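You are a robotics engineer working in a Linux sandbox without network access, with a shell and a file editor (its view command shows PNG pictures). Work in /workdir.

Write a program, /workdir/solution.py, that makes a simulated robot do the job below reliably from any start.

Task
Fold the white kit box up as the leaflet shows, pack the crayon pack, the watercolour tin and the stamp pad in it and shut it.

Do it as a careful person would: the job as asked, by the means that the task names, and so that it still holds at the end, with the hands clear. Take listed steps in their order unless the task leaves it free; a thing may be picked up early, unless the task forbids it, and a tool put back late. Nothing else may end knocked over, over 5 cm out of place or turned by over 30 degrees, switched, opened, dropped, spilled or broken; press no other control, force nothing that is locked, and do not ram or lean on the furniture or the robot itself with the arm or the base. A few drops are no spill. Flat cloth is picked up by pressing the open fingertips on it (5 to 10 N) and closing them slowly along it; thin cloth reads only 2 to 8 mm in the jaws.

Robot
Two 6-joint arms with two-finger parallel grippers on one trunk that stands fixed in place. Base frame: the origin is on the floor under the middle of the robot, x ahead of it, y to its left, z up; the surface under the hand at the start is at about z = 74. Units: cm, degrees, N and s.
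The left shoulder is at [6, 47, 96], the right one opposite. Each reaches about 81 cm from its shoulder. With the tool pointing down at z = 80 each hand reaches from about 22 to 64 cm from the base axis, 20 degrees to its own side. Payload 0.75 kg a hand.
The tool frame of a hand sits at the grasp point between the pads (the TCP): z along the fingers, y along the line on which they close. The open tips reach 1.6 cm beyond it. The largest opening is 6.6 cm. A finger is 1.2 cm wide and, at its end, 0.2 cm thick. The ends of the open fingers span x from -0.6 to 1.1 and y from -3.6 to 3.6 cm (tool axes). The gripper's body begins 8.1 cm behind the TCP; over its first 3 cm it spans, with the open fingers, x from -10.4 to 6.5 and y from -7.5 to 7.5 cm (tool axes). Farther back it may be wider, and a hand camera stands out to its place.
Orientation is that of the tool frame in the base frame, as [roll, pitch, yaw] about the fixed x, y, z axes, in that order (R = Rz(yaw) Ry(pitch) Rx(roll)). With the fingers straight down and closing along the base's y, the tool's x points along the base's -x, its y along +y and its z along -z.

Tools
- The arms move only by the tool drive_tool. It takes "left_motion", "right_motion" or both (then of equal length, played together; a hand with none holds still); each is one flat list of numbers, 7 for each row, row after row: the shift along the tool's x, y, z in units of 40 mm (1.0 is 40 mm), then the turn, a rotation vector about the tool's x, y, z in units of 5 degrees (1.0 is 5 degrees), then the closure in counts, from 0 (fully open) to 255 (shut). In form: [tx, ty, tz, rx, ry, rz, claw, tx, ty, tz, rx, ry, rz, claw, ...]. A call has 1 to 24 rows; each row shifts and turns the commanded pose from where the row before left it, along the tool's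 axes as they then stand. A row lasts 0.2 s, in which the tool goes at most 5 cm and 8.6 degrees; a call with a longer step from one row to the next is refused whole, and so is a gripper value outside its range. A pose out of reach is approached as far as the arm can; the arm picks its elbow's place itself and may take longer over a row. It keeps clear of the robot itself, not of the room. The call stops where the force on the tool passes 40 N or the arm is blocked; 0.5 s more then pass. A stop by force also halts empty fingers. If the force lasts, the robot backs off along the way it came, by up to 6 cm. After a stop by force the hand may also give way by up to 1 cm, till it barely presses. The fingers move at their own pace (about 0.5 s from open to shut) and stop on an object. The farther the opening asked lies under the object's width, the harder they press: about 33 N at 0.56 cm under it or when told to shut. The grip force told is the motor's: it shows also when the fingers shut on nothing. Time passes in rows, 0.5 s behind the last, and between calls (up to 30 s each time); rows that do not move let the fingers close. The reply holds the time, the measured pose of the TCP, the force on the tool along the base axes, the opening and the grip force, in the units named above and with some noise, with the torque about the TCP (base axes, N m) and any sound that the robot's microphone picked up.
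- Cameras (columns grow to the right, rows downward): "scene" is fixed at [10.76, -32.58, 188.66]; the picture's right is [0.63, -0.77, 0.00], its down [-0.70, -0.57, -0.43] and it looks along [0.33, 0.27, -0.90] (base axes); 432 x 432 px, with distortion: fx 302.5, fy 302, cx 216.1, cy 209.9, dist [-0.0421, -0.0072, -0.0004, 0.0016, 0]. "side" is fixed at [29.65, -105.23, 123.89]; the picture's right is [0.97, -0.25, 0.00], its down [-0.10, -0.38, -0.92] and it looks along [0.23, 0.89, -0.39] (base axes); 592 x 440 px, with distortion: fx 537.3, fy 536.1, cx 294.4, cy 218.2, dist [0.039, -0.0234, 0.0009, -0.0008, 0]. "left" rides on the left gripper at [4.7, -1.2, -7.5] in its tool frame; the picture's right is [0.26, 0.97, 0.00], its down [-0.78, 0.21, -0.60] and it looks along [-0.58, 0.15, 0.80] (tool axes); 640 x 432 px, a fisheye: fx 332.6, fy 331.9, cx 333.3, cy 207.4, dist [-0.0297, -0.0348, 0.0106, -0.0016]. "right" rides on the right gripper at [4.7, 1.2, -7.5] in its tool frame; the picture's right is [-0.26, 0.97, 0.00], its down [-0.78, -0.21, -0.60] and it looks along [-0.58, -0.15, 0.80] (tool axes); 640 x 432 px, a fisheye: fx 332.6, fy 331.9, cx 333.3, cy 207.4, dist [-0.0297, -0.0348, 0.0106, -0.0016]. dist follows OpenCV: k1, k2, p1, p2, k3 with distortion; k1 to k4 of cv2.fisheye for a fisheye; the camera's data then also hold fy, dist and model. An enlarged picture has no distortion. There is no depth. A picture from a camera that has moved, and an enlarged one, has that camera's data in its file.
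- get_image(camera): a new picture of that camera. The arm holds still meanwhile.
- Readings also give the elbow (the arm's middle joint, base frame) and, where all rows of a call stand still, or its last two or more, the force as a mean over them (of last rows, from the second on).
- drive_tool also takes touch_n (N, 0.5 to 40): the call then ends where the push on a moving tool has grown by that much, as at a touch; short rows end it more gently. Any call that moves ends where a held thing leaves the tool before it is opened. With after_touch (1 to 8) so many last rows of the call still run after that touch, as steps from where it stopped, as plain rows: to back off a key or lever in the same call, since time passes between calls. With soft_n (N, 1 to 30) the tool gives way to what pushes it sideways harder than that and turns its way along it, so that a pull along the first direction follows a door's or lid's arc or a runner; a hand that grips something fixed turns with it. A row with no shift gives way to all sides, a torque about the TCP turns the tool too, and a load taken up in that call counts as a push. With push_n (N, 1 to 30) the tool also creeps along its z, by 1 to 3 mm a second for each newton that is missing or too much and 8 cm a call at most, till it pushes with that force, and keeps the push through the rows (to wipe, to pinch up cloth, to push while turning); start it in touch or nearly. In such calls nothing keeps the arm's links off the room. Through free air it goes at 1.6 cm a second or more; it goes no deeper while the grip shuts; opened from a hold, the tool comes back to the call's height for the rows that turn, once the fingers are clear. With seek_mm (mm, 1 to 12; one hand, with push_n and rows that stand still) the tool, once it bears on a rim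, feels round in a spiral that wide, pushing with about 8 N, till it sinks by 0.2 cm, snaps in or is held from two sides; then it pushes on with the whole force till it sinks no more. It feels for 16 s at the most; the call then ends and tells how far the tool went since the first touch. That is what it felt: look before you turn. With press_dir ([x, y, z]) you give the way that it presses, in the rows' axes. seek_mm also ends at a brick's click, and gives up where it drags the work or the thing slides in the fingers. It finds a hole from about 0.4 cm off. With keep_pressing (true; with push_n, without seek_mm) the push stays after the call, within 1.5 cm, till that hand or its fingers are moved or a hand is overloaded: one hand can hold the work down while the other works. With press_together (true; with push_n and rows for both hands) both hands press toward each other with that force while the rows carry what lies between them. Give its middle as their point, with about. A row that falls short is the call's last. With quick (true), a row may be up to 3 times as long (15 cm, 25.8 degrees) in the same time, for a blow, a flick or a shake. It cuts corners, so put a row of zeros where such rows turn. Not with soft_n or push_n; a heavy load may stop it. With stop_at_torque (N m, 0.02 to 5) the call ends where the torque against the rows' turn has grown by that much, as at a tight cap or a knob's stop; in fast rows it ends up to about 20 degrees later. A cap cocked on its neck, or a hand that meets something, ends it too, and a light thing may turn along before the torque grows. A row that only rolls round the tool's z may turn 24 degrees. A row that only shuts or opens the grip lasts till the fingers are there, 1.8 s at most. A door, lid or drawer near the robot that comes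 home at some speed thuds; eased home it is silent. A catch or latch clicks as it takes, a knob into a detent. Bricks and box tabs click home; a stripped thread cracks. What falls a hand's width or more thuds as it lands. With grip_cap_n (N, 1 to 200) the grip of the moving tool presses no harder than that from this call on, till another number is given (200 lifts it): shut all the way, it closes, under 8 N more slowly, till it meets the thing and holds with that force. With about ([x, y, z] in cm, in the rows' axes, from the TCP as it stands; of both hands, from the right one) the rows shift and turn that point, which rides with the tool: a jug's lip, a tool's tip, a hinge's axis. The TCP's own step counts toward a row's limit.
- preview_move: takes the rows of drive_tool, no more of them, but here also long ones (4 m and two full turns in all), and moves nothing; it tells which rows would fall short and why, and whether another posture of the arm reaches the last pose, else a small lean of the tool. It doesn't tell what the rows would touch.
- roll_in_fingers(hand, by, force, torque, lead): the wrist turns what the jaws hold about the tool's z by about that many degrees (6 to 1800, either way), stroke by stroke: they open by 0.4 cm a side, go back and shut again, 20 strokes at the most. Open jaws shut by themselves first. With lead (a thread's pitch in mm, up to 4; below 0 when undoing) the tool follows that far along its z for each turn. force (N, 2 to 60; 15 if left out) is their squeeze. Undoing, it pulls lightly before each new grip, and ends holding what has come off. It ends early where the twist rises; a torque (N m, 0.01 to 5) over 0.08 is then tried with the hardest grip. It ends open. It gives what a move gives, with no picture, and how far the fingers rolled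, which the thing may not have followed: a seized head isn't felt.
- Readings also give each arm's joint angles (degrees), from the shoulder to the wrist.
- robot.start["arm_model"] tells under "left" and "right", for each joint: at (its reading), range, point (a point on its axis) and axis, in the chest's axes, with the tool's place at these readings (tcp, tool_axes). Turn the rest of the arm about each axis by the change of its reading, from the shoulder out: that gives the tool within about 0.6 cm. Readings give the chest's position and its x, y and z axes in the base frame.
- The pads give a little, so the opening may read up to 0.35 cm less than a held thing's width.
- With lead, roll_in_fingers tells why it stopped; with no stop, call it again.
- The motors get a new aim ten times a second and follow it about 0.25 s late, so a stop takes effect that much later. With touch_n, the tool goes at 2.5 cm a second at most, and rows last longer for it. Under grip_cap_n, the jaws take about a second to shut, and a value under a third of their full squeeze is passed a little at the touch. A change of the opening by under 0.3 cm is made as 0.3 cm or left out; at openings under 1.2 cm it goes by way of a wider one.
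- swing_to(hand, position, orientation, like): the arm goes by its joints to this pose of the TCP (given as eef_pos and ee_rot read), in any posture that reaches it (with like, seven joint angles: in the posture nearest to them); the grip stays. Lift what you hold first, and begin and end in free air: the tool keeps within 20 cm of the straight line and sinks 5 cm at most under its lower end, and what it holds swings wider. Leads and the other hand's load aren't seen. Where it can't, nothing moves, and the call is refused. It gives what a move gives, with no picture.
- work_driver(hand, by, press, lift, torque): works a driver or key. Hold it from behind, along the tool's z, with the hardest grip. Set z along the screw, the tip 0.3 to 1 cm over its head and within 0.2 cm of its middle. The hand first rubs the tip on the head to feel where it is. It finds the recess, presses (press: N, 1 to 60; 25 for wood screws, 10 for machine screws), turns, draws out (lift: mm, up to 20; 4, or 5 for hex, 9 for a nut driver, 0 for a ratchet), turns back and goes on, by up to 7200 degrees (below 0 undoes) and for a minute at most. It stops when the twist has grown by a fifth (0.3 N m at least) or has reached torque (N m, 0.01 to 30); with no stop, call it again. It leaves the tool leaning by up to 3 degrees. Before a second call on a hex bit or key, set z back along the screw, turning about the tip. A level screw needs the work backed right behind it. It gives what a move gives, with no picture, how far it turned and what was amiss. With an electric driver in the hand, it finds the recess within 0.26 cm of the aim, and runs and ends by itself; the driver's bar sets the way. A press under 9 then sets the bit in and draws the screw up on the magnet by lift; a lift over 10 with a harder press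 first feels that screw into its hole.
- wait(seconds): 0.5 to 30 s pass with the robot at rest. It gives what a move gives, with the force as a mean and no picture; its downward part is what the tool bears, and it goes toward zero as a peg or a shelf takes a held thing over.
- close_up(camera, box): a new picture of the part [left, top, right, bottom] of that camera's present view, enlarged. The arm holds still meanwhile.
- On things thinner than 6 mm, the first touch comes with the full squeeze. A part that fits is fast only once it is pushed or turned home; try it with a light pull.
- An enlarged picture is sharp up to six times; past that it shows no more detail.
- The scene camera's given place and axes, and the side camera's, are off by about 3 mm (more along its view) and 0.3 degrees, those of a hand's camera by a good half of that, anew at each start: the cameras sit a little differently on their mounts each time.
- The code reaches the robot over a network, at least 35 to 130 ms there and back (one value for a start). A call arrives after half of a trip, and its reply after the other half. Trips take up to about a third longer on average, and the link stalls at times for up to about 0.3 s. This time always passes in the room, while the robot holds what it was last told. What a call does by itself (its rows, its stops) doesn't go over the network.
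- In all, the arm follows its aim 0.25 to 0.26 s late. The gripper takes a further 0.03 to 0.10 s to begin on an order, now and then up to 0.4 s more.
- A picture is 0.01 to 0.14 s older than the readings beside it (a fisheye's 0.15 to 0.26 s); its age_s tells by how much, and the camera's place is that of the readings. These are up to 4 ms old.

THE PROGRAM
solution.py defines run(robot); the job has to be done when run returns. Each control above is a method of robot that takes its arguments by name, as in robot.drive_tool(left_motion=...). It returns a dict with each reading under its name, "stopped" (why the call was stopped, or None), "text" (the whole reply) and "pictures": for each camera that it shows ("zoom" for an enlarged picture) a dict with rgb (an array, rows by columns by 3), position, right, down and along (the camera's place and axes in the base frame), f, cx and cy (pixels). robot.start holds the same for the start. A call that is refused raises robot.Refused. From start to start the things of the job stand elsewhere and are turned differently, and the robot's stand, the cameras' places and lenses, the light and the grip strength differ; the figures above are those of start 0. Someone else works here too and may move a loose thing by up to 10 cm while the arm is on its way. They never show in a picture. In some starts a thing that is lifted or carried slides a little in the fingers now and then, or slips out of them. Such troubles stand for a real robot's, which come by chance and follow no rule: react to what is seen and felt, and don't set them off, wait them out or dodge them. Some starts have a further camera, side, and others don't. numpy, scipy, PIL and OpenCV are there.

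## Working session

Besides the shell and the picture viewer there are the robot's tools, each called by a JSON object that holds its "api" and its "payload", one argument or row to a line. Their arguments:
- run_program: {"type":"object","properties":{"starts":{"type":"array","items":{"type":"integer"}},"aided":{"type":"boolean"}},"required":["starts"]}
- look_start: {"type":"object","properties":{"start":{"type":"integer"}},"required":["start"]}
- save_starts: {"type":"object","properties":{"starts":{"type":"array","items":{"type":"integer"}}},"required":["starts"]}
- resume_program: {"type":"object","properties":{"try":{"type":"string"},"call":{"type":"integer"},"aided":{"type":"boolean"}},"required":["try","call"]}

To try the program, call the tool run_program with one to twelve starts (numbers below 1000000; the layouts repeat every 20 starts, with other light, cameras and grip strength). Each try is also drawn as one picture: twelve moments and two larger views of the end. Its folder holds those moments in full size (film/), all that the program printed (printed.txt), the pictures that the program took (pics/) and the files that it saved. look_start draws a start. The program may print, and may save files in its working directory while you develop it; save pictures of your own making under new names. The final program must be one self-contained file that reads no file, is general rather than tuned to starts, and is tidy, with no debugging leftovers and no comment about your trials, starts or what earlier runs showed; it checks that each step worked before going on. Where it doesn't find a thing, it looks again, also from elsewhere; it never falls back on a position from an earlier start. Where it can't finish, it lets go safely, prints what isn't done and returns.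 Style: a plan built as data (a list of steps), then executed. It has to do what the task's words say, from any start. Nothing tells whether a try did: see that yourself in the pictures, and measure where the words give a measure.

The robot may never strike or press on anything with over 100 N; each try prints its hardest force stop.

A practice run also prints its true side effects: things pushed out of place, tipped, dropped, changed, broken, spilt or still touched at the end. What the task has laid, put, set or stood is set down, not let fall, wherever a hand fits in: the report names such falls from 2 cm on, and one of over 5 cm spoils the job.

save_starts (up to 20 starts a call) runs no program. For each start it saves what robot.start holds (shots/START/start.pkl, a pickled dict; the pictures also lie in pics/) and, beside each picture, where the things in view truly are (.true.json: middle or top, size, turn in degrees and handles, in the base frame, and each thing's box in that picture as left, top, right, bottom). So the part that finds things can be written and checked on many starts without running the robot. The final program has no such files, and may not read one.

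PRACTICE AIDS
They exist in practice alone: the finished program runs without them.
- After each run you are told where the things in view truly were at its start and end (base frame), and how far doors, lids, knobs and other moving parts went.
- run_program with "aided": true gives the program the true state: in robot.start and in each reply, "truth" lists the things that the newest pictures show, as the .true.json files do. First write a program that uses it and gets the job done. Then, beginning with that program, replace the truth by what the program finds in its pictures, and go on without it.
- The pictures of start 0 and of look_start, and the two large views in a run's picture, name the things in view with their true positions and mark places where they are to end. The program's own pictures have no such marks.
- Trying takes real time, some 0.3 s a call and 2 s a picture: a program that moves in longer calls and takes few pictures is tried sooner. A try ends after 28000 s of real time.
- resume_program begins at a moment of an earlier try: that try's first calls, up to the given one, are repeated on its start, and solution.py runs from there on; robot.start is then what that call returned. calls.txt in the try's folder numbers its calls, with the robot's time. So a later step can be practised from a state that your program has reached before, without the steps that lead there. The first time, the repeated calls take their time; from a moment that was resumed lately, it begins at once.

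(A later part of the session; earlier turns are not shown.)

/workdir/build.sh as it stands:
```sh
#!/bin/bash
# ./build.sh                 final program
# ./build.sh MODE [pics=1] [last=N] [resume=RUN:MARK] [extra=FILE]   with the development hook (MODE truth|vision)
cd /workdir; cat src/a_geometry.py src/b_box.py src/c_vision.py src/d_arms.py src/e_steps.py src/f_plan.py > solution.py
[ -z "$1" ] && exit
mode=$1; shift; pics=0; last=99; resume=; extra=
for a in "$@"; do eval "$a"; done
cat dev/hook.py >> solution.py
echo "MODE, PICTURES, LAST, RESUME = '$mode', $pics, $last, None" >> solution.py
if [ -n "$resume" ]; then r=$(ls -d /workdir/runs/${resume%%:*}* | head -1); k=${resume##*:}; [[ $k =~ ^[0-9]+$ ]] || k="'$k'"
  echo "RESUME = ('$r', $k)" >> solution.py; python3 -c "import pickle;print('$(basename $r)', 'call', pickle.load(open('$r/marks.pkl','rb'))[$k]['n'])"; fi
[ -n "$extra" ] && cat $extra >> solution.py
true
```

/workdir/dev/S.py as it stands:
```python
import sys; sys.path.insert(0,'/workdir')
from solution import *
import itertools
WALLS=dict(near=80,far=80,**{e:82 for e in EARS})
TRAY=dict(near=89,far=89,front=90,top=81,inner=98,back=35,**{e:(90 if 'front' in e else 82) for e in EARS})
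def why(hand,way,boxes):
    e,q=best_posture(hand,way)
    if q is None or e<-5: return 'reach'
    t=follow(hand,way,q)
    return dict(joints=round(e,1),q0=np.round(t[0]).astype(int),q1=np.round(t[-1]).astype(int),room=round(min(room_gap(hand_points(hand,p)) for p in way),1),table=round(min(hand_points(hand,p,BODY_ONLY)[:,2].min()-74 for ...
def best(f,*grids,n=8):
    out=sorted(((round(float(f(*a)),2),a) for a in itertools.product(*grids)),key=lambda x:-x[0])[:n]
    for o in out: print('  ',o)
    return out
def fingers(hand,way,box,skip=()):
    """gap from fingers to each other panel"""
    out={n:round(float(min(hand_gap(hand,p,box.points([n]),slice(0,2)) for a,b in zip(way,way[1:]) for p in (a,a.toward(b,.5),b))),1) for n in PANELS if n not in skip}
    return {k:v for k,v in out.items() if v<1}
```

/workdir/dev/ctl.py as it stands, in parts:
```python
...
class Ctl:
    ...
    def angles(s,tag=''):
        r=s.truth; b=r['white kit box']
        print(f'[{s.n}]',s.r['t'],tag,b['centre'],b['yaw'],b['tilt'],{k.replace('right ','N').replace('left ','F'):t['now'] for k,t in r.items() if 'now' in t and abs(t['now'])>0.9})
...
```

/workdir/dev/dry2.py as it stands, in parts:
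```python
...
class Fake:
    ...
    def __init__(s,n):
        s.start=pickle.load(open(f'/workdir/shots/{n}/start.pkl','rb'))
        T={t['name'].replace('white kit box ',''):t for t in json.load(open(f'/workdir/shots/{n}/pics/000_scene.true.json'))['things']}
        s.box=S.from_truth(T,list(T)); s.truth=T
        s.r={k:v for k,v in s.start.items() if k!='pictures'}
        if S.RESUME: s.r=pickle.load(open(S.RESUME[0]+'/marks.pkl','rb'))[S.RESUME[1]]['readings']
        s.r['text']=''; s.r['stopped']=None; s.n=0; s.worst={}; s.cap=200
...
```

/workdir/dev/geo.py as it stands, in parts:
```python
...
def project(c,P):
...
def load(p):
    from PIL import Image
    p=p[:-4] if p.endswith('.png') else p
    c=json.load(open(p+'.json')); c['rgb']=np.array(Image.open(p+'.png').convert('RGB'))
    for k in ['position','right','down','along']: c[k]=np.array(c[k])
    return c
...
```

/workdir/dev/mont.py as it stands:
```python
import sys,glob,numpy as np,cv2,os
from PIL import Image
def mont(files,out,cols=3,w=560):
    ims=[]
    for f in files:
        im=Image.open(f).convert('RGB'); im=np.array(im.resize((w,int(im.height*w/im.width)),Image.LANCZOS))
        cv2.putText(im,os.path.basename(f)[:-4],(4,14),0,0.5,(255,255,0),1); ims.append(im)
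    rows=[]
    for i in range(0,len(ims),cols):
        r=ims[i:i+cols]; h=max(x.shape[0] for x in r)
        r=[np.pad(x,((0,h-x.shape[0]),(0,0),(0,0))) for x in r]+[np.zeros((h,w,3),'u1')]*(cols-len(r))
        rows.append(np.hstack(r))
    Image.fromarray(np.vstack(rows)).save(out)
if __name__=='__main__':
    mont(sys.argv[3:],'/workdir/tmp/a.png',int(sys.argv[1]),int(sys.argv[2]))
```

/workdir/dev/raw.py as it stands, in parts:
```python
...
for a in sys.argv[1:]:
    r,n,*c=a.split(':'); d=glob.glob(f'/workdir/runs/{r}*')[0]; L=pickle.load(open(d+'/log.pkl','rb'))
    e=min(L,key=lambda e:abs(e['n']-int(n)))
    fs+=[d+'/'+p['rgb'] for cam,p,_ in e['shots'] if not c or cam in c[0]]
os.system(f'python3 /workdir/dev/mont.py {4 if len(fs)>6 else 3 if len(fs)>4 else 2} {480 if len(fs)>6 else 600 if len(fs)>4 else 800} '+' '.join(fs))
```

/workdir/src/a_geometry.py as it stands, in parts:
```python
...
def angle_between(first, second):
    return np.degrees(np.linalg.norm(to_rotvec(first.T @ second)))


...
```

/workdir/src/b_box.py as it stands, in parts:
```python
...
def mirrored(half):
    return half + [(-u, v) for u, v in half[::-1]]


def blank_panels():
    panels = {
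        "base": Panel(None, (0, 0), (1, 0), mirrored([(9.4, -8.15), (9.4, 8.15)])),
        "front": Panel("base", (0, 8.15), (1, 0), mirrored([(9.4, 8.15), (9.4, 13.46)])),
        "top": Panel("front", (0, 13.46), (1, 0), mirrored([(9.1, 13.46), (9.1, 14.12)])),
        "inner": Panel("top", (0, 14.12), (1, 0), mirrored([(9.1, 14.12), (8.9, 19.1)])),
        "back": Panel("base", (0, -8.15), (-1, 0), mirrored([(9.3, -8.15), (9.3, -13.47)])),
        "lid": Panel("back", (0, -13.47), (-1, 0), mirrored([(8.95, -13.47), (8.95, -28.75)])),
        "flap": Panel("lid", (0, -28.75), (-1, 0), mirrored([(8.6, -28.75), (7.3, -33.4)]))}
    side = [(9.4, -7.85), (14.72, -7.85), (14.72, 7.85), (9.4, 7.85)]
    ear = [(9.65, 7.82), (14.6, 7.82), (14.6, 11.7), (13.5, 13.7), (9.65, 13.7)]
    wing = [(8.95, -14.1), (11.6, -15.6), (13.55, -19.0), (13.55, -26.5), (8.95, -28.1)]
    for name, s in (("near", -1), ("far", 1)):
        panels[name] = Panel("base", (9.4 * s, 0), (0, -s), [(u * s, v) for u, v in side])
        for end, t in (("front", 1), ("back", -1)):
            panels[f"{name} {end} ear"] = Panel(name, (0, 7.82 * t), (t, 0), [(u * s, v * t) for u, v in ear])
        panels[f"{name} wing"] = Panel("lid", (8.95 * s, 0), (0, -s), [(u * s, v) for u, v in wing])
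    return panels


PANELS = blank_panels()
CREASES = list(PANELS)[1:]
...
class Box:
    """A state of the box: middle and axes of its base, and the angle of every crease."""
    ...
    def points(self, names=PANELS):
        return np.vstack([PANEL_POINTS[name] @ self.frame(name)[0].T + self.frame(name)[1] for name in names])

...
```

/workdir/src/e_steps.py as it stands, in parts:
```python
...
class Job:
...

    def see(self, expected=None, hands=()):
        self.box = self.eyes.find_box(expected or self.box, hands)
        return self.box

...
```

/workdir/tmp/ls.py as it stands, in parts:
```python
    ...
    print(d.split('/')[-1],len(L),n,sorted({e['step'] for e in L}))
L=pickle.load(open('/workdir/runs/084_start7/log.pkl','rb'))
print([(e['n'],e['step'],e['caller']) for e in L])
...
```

View /workdir/tmp/a.png

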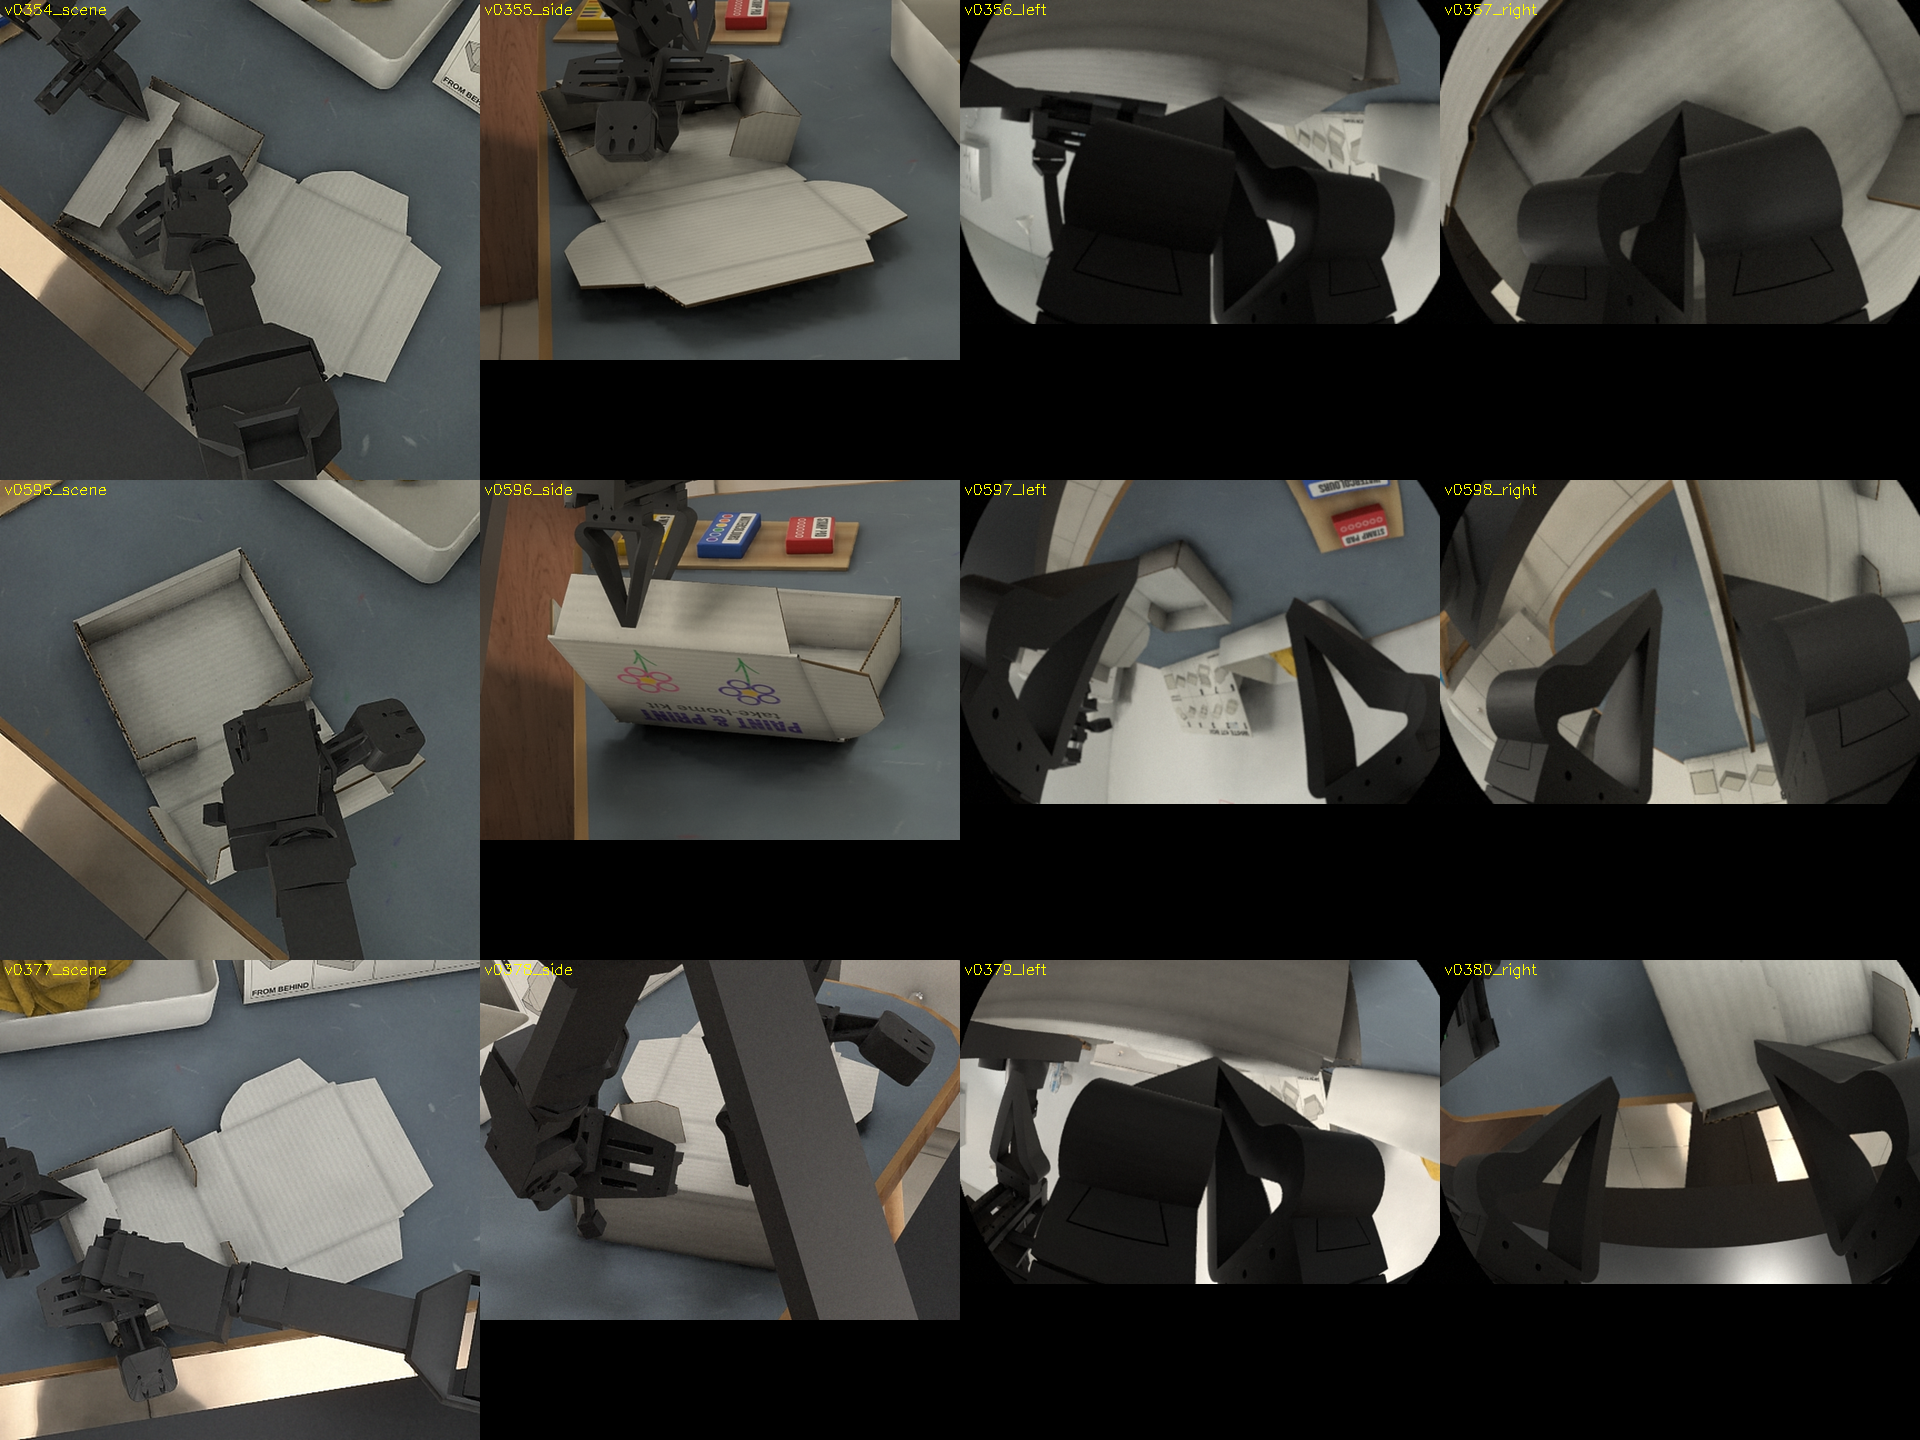

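```bash
cd /workdir; cat > tmp/r1.py <<'E'
import sys,glob,pickle,json; sys.path.insert(0,'/workdir/dev')
from S import *
import geo
d='/workdir/runs/084_start7'; L=pickle.load(open(d+'/log.pkl','rb'))
e=L[9]; b=Box(*e['true']); S=26
cam,p,_=e['shots'][0]; im=cv2.imread(d+'/'+p['rgb'])
V,U=np.meshgrid(np.arange(-35,21,1/S),np.arange(16,-16,-1/S))
acc=0
for e in L[0:1]+L[1:3]:
    b=Box(*e['true']); cam,p,_=e['shots'][0]; im=cv2.imread(d+'/'+p['rgb'])
    P=b.middle+(U[...,None]+.15)*b.axes[:,0]+(V[...,None]-.33)*b.axes[:,1]+b.axes[:,2]*.135
    q=geo.project(p,P.reshape(-1,3)).reshape(*U.shape,2).astype(np.float32)
    out=cv2.remap(im,q[...,0],q[...,1],cv2.INTER_CUBIC)
for n,pa in PANELS.items():
    for u,v in pa.outline: cv2.circle(out,(int((v+35)*S),int((16-u)*S)),3,(0,0,255),-1)
for v in range(-35,21,5): cv2.putText(out,str(v),(int((v+35)*S),12),0,.4,(0,255,255)); cv2.line(out,(int((v+35)*S),0),(int((v+35)*S),25),(0,255,255))
cv2.imwrite('tmp/a.png',out)
# constancy of sizes
from collections import defaultdict
D=defaultdict(set)
for n in range(40):
    for t in json.load(open(f'/workdir/shots/{n}/pics/000_scene.true.json'))['things']:
        D[t['name']].add((tuple(t.get('size',())),t.get('centre',[0,0,0])[2]))
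for k,v in D.items(): print(k,len(v),sorted(v)[:3])
R=defaultdict(list)
for d in glob.glob('/workdir/runs/084*')+glob.glob('/workdir/runs/08[03]*'):
    for e in pickle.load(open(d+'/log.pkl','rb')):
        if e.get('expected') and e['true']:
            a,b=Box(*e['expected']),Box(*e['true'])
            R[e['caller']].append([np.linalg.norm(a.middle-b.middle),angle_between(a.axes,b.axes),max(abs(a.angles[k]-b.angles[k]) for k in CREASES)])
for k,v in R.items(): print(k,len(v),np.percentile(v,[50,90,100],axis=0).T.round(1).tolist())
E
python3 tmp/r1.py
```

```text
white kit box 1 [((18.8, 16.3, 0.3), 74.1)]
crayon pack 1 [((9.6, 5.2, 1.6), 75.4)]
white kit box inside 1 [((16.1, 12.6), 0)]
watercolour tin 1 [((11.2, 5.0, 1.7), 75.4)]
stamp pad 1 [((7.8, 5.2, 1.8), 75.5)]
white kit box right side 1 [((), 74.1)]
white kit box right front ear 1 [((), 74.1)]
white kit box right back ear 1 [((), 74.1)]
white kit box front wall 1 [((), 74.1)]
white kit box wall top 1 [((), 74.1)]
white kit box inner wall 1 [((), 74.1)]
white kit box back wall 1 [((), 74.1)]
goods board 1 [((15.0, 28.0, 0.6), 74.3)]
white kit box right lid wing 1 [((), 74.1)]
white kit box left side 1 [((), 74.1)]
white kit box left front ear 1 [((), 74.1)]
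white kit box lid 1 [((), 74.1)]
white kit box left back ear 1 [((), 74.1)]
white kit box lid flap 1 [((), 74.1)]
approach 157 [[0.0, 0.3, 2.2], [0.1, 0.5, 15.3], [0.3, 5.4, 13.8]]
drag 36 [[1.0, 1.8, 2.1], [2.0, 5.4, 7.7], [0.1, 0.2, 0.3]]
make_handle 16 [[0.1, 1.1, 1.6], [0.4, 2.1, 3.7], [1.4, 3.6, 4.0]]
carry_out 84 [[0.4, 1.6, 6.4], [1.0, 3.9, 14.8], [6.0, 26.9, 48.5]]
take 84 [[0.3, 1.0, 1.5], [1.1, 3.7, 5.0], [1.8, 4.7, 7.5]]
raise_side 46 [[0.4, 1.4, 2.8], [1.8, 4.1, 11.8], [2.8, 6.2, 16.3]]
crease_back 14 [[0.1, 0.7, 1.2], [0.4, 2.1, 5.9], [2.4, 8.4, 11.1]]
bring 14 [[0.3, 1.0, 1.7], [1.0, 2.8, 7.2], [0.6, 1.9, 3.1]]
raise_front 7 [[0.1, 0.2, 0.3], [0.2, 1.1, 1.6], [0.6, 2.8, 3.9]]
roll_over 320 [[0.0, 0.6, 3.7], [0.1, 1.5, 24.6], [3.3, 17.0, 56.7]]
raise_lid 6 [[2.0, 2.4, 2.6], [14.0, 17.2, 18.4], [15.4, 21.2, 22.5]]
fold_lid_edge 3 [[5.9, 6.7, 7.0], [29.9, 34.3, 35.4], [17.6, 20.2, 20.8]]
flatten_wings 6 [[0.0, 0.5, 1.0], [0.1, 3.8, 7.4], [32.8, 38.3, 38.4]]
pack 3 [[0.0, 0.1, 0.1], [0.1, 0.1, 0.1], [0.8, 1.1, 1.2]]
shut_lid 13 [[0.0, 0.2, 0.3], [0.1, 0.3, 0.9], [2.7, 10.9, 37.5]]
extra 2 [[0.0, 0.0, 0.0], [0.0, 0.1, 0.1], [0.0, 0.0, 0.0]]
square_ear 4 [[0.1, 0.1, 0.1], [0.4, 0.6, 0.6], [1.0, 1.1, 1.1]]
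raise_back 7 [[0.0, 0.0, 0.0], [0.1, 0.1, 0.1], [12.5, 31.7, 45.3]]
shut 15 [[0.1, 0.4, 0.9], [0.1, 0.5, 1.2], [11.6, 21.2, 31.5]]
```

View /workdir/tmp/a.png

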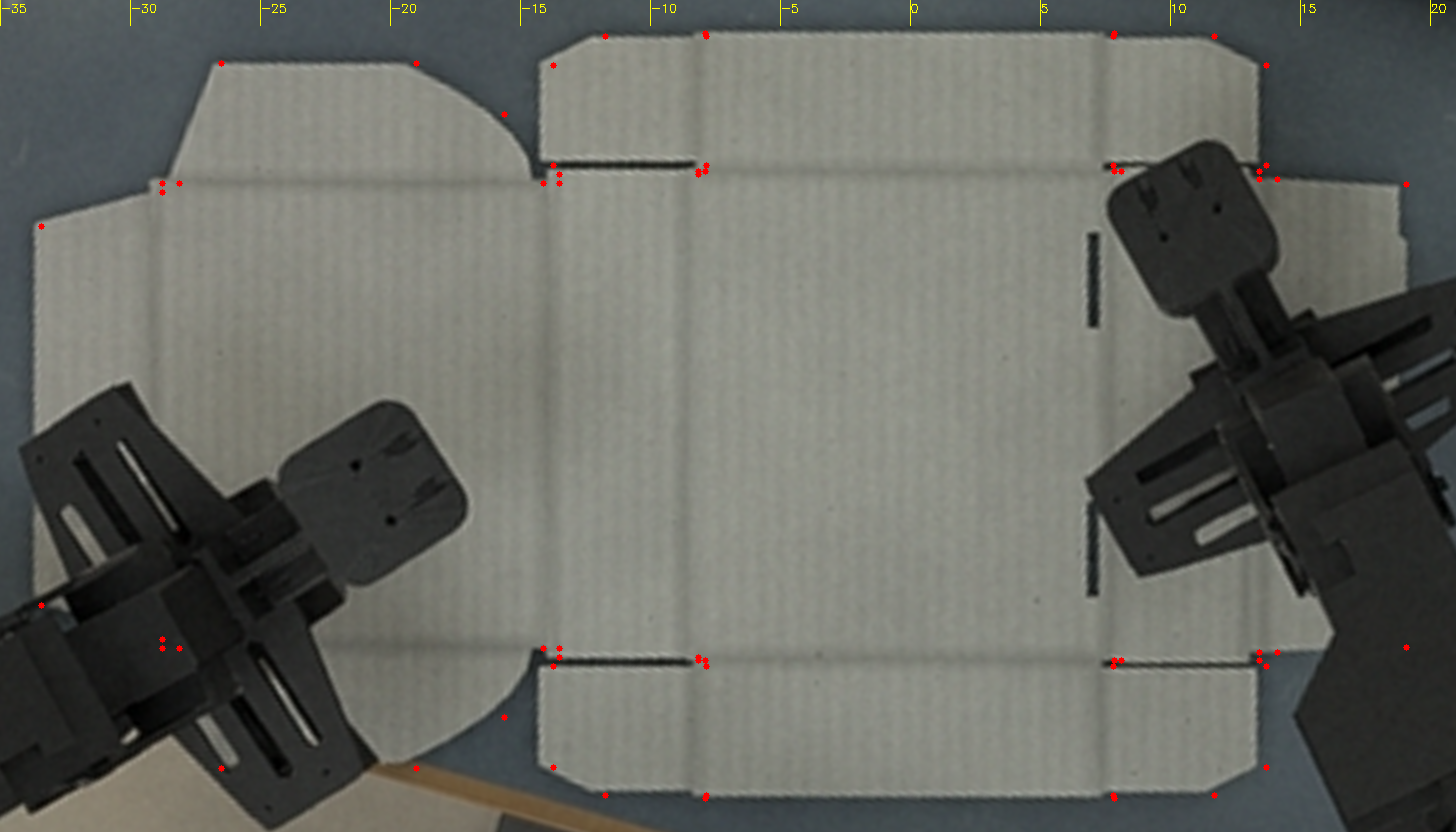

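```bash
cd /workdir; cat > tmp/r2.py <<'E'
import sys,glob,pickle,json; sys.path.insert(0,'/workdir/dev')
from S import *
import geo
S=40
V,U=np.meshgrid(np.arange(-36,22,1/S),np.arange(-17,17,1/S))
for run,i in (('7',0),('7',11),('3',0),('14',0)):
    d='/workdir/runs/084_start'+run; e=pickle.load(open(d+'/log.pkl','rb'))[i if i==0 else 0]
    if i: continue
    b=Box(*e['true']); cam,p,_=e['shots'][0]; im=cv2.imread(d+'/'+p['rgb']).astype(np.float32)
    P=b.middle+U[...,None]*b.axes[:,0]+V[...,None]*b.axes[:,1]+b.axes[:,2]*.135
    q=geo.project(p,P.reshape(-1,3)).reshape(*U.shape,2).astype(np.float32)
    out=cv2.remap(im,q[...,0],q[...,1],cv2.INTER_CUBIC)[...,2]
    def ev(u,v0,v1):
        r=out[int((u+17)*S)-6:int((u+17)*S)+7].mean(0); g=np.abs(np.gradient(r)); a,c=int((v0+36)*S),int((v1+36)*S); return (a+g[a:c].argmax())/S-36
    def eu(v,u0,u1):
        r=out[:,int((v+36)*S)-4:int((v+36)*S)+5].mean(1); g=np.abs(np.gradient(r)); a,c=int((u0+17)*S),int((u1+17)*S); return (a+g[a:c].argmax())/S-17
    v0={s:(ev(s*11.5,12.5,15.5)+ev(s*10.6,-14.2+dv,-12.5))/2 for s in (1,-1) for dv in [-1 if run=='7' else 0]}
    v0={s:ev(s*11.5,12.5,15.5)-13.82 for s in (1,-1)}; vo=lambda u:(v0[1]+v0[-1])/2+(v0[1]-v0[-1])*u/23
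    u0=lambda v:np.interp(v,[-30,30],np.polyval(np.polyfit([-24,0,10],[(eu(w,12.5,16)+eu(w,-16,-12.5))/2 for w in (-24,0,10)],1),[-30,30]))
    print('run',run,v0,u0(0))
    print(' ear back',[round(ev(u,-15.2,-12.5)-vo(u),2) for u in (-12.8,12.8)],'inner',[(u,round(ev(u,17.5,21)-vo(u),2)) for u in (-8,-5.3,-2,0,2,5.3,8)],'flap',[round(ev(u,-35.5,-32)-vo(u),2) for u in (-5,0,5)])
    for v,lo,hi in [(0,13,16),(10,13,16),(-10,13,16),(12.2,13,16),(13.2,12.5,16),(15,8,10),(18,8,10),(-29.5,7,10),(-32.5,6,9),(-28,8.3,11),(-27.2,10,13),(-26,12,15),(-21,12,15),(-20,12,15),(-19,12,15),(-18,11.5,15),(-17,11,14),(-16,10.5,13),(-15.2,9.8,12)]:
        print('  v',v,[round(s*(eu(v+vo(s*lo),*sorted((s*lo,s*hi)))-u0(v)),2) for s in (1,-1)],end='')
    print()
E
python3 tmp/r2.py
```

```text
run 7 {1: np.float64(-0.7700000000000031), -1: np.float64(-0.8200000000000003)} 0.257014192139738
 ear back [np.float64(-13.85), np.float64(-13.86)] inner [(-8, np.float64(19.24)), (-5.3, np.float64(19.51)), (-2, np.float64(19.22)), (0, np.float64(19.25)), (2, np.float64(19.22)), (5.3, np.float64(19.51)), (8, np.float64(19.28))] flap [np.float64(-33.32), np.float64(-33.3), np.float64(-33.32)]
  v 0 [np.float64(14.67), np.float64(14.68)]  v 10 [np.float64(14.5), np.float64(14.48)]  v -10 [np.float64(14.54), np.float64(14.51)]  v 12.2 [np.float64(14.3), np.float64(14.27)]  v 13.2 [np.float64(13.78), np.float64(13.77)]  v 15 [np.float64(9.04), np.float64(9.04)]  v 18 [np.float64(8.9), np.float64(8.93)]  v -29.5 [np.float64(8.31), np.float64(8.34)]  v -32.5 [np.float64(7.5), np.float64(7.5)]  v -28 [np.float64(9.51), np.float64(9.04)]  v -27.2 [np.float64(11.46), np.float64(11.86)]  v -26 [np.float64(13.47), np.float64(13.23)]  v -21 [np.float64(13.41), np.float64(13.37)]  v -20 [np.float64(13.43), np.float64(13.44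)]  v -19 [np.float64(13.44), np.float64(13.41)]  v -18 [np.float64(12.91), np.float64(12.99)]  v -17 [np.float64(12.39), np.float64(12.41)]  v -16 [np.float64(11.72), np.float64(11.8)]  v -15.2 [np.float64(10.92), np.float64(11.1)]
run 3 {1: np.float64(-0.09499999999999886), -1: np.float64(-0.1700000000000017)} 0.5995360262008729
 ear back [np.float64(-14.05), np.float64(-14.03)] inner [(-8, np.float64(19.28)), (-5.3, np.float64(19.57)), (-2, np.float64(19.29)), (0, np.float64(19.28)), (2, np.float64(19.25)), (5.3, np.float64(19.57)), (8, np.float64(19.28))] flap [np.float64(-33.6), np.float64(-33.64), np.float64(-33.63)]
  v 0 [np.float64(14.8), np.float64(14.8)]  v 10 [np.float64(14.61), np.float64(14.59)]  v -10 [np.float64(14.64), np.float64(14.64)]  v 12.2 [np.float64(14.42), np.float64(15.2)]  v 13.2 [np.float64(13.92), np.float64(13.93)]  v 15 [np.float64(9.16), np.float64(9.12)]  v 18 [np.float64(9.02), np.float64(8.96)]  v -29.5 [np.float64(8.42), np.float64(8.43)]  v -32.5 [np.float64(7.69), np.float64(7.66)]  v -28 [np.float64(10.17), np.float64(10.33)]  v -27.2 [np.float64(12.2), np.float64(12.25)]  v -26 [np.float64(13.58), np.float64(13.57)]  v -21 [np.float64(13.6), np.float64(13.55)]  v -20 [np.float64(13.6), np.float64(13.55)]  v -19 [np.float64(13.46), np.float64(13.42)]  v -18 [np.float64(12.88), np.float64(12.82)]  v -17 [np.float64(12.39), np.float64(12.26)]  v -16 [np.float64(11.72), np.float64(11.68)]  v -15.2 [np.float64(10.97), np.float64(10.81)]
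run 14 {1: np.float64(0.030000000000001137), -1: np.float64(0.10499999999999687)} 0.42682860262008726
 ear back [np.float64(-13.81), np.float64(-13.83)] inner [(-8, np.float64(19.26)), (-5.3, np.float64(19.54)), (-2, np.float64(19.25)), (0, np.float64(19.26)), (2, np.float64(19.26)), (5.3, np.float64(19.57)), (8, np.float64(19.26))] flap [np.float64(-32.41), np.float64(-33.27), np.float64(-33.28)]
  v 0 [np.float64(14.7), np.float64(14.7)]  v 10 [np.float64(14.49), np.float64(14.53)]  v -10 [np.float64(14.5), np.float64(14.5)]  v 12.2 [np.float64(14.26), np.float64(14.34)]  v 13.2 [np.float64(13.81), np.float64(13.82)]  v 15 [np.float64(9.05), np.float64(9.15)]  v 18 [np.float64(8.89), np.float64(8.88)]  v -29.5 [np.float64(8.24), np.float64(8.34)]  v -32.5 [np.float64(7.49), np.float64(7.53)]  v -28 [np.float64(9.08), np.float64(9.09)]  v -27.2 [np.float64(11.38), np.float64(11.59)]  v -26 [np.float64(13.45), np.float64(13.47)]  v -21 [np.float64(13.44), np.float64(13.49)]  v -20 [np.float64(13.43), np.float64(13.47)]  v -19 [np.float64(13.41), np.float64(13.39)]  v -18 [np.float64(12.9), np.float64(12.95)]  v -17 [np.float64(12.35), np.float64(12.37)]  v -16 [np.float64(11.7), np.float64(11.75)]  v -15.2 [np.float64(10.99), np.float64(11.06)]
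```

```bash
cd /workdir; python3 - <<'E'
import re
s=open('src/b_box.py').read()
s=s.replace('mirrored([(9.1, 14.12), (8.9, 19.1)])','mirrored([(9.1, 14.12), (8.87, 19.3)])')
s=s.replace('mirrored([(8.6, -28.75), (7.3, -33.4)])','mirrored([(8.56, -28.75), (7.3, -33.42)])')
s=s.replace('ear = [(9.65, 7.82), (14.6, 7.82), (14.6, 11.7), (13.5, 13.7), (9.65, 13.7)]','ear = [(9.65, 7.82), (14.54, 7.82), (14.54, 11.8), (13.5, 13.86), (9.65, 13.86)]')
s=s.replace('wing = [(8.95, -14.1), (11.6, -15.6), (13.55, -19.0), (13.55, -26.5), (8.95, -28.1)]','wing = [(8.95, -14.0), (10.7, -14.9), (12.1, -16.5), (13.5, -19.1), (13.5, -26.35), (8.95, -28.1)]')
open('src/b_box.py','w').write(s)
E
./build.sh; cat > tmp/r3.py <<'E'
import sys,glob,pickle,json; sys.path.insert(0,'/workdir/dev')
from S import *
import geo
# chroma / luminance maps of assorted pictures
fs=[]
for run,i in (('0',20),('3',60),('8',75),('9',40),('12',70),('14',30)):
    d='/workdir/runs/084_start'+run; e=pickle.load(open(d+'/log.pkl','rb'))[i]
    for cam,p,_ in e['shots'][:3:2] if run in '0 9 12' else e['shots'][1::2]:
        im=cv2.imread(d+'/'+p['rgb']); f=np.log(cv2.GaussianBlur(im.astype(np.float32),(0,0),1)+8)
        c=f[...,0]-f[...,2]
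        a=cv2.applyColorMap(np.uint8(np.clip((c+.5)*255,0,255)),cv2.COLORMAP_TURBO)
        for x in (im,a): n=f'tmp/m{len(fs)}.png'; cv2.imwrite(n,x); fs.append(n)
import os; os.system('python3 dev/mont.py 6 320 '+' '.join(fs))
for run in '0 1 3 7 8 9 12 14'.split():
    d='/workdir/runs/084_start'+run; L=pickle.load(open(d+'/log.pkl','rb')); out={}
    for e in L[::3]:
        b=Box(*e['true']); P=b.points(['base','lid'])
        for cam,p,_ in e['shots']:
            im=cv2.imread(d+'/'+p['rgb']).astype(float); q=geo.project(p,P).round().astype(int); ok=(q>0).all(1)&(q<im.shape[1::-1]).all(1)&((P-p['position'])@p['along']>3)
            if ok.sum()<60: continue
            v=im[q[ok,1],q[ok,0]]; l=v.mean(1); t=np.percentile(l,75); v=v[l>=t]
            out.setdefault(cam,[]).append((t,np.median(np.log((v[:,0]+8)/(v[:,2]+8)))))
    print(run,{k:(np.percentile(np.array(v)[:,0],[10,50,90]).round().tolist(),np.percentile(np.array(v)[:,1],[10,50,90]).round(2).tolist()) for k,v in out.items()})
E
python3 tmp/r3.py
```

```text
0 {'scene': ([123.0, 141.0, 148.0], [-0.09, -0.08, -0.08]), 'side': ([107.0, 143.0, 155.0], [-0.15, -0.12, -0.12]), 'left': ([74.0, 133.0, 167.0], [-0.13, -0.07, -0.06]), 'right': ([111.0, 146.0, 170.0], [-0.11, -0.1, -0.1])}
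1 {'scene': ([164.0, 168.0, 173.0], [-0.13, -0.12, -0.11]), 'side': ([146.0, 156.0, 160.0], [-0.11, -0.1, -0.09]), 'left': ([163.0, 180.0, 191.0], [-0.1, -0.1, -0.09]), 'right': ([54.0, 166.0, 175.0], [-0.18, -0.18, -0.17])}
3 {'scene': ([172.0, 179.0, 184.0], [-0.06, -0.06, -0.05]), 'side': ([167.0, 179.0, 184.0], [-0.1, -0.1, -0.09]), 'left': ([34.0, 153.0, 177.0], [-0.08, -0.06, -0.05]), 'right': ([136.0, 167.0, 188.0], [-0.07, -0.07, -0.06])}
7 {'scene': ([134.0, 138.0, 144.0], [-0.06, -0.05, -0.05]), 'side': ([98.0, 159.0, 166.0], [-0.16, -0.08, -0.08]), 'left': ([77.0, 134.0, 159.0], [-0.08, -0.05, -0.04]), 'right': ([101.0, 150.0, 165.0], [-0.05, -0.04, -0.03])}
8 {'scene': ([162.0, 171.0, 173.0], [-0.05, -0.04, -0.04]), 'side': ([74.0, 106.0, 146.0], [-0.09, -0.08, -0.08]), 'left': ([93.0, 148.0, 201.0], [-0.12, -0.08, -0.08]), 'right': ([108.0, 143.0, 174.0], [-0.08, -0.07, -0.06])}
9 {'scene': ([146.0, 153.0, 157.0], [-0.08, -0.08, -0.08]), 'side': ([151.0, 161.0, 169.0], [-0.04, -0.03, -0.03]), 'left': ([93.0, 148.0, 175.0], [-0.09, -0.05, -0.05]), 'right': ([125.0, 157.0, 173.0], [-0.09, -0.08, -0.08])}
12 {'scene': ([159.0, 169.0, 171.0], [-0.06, -0.06, -0.06]), 'side': ([182.0, 211.0, 215.0], [-0.08, -0.08, -0.07]), 'left': ([124.0, 190.0, 227.0], [0.0, 0.02, 0.02]), 'right': ([119.0, 166.0, 186.0], [-0.09, -0.08, -0.08])}
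14 {'scene': ([146.0, 153.0, 155.0], [-0.16, -0.16, -0.16]), 'side': ([178.0, 192.0, 194.0], [-0.2, -0.19, -0.19]), 'left': ([97.0, 136.0, 176.0], [-0.22, -0.13, -0.12]), 'right': ([120.0, 148.0, 165.0], [-0.25, -0.24, -0.24])}
```

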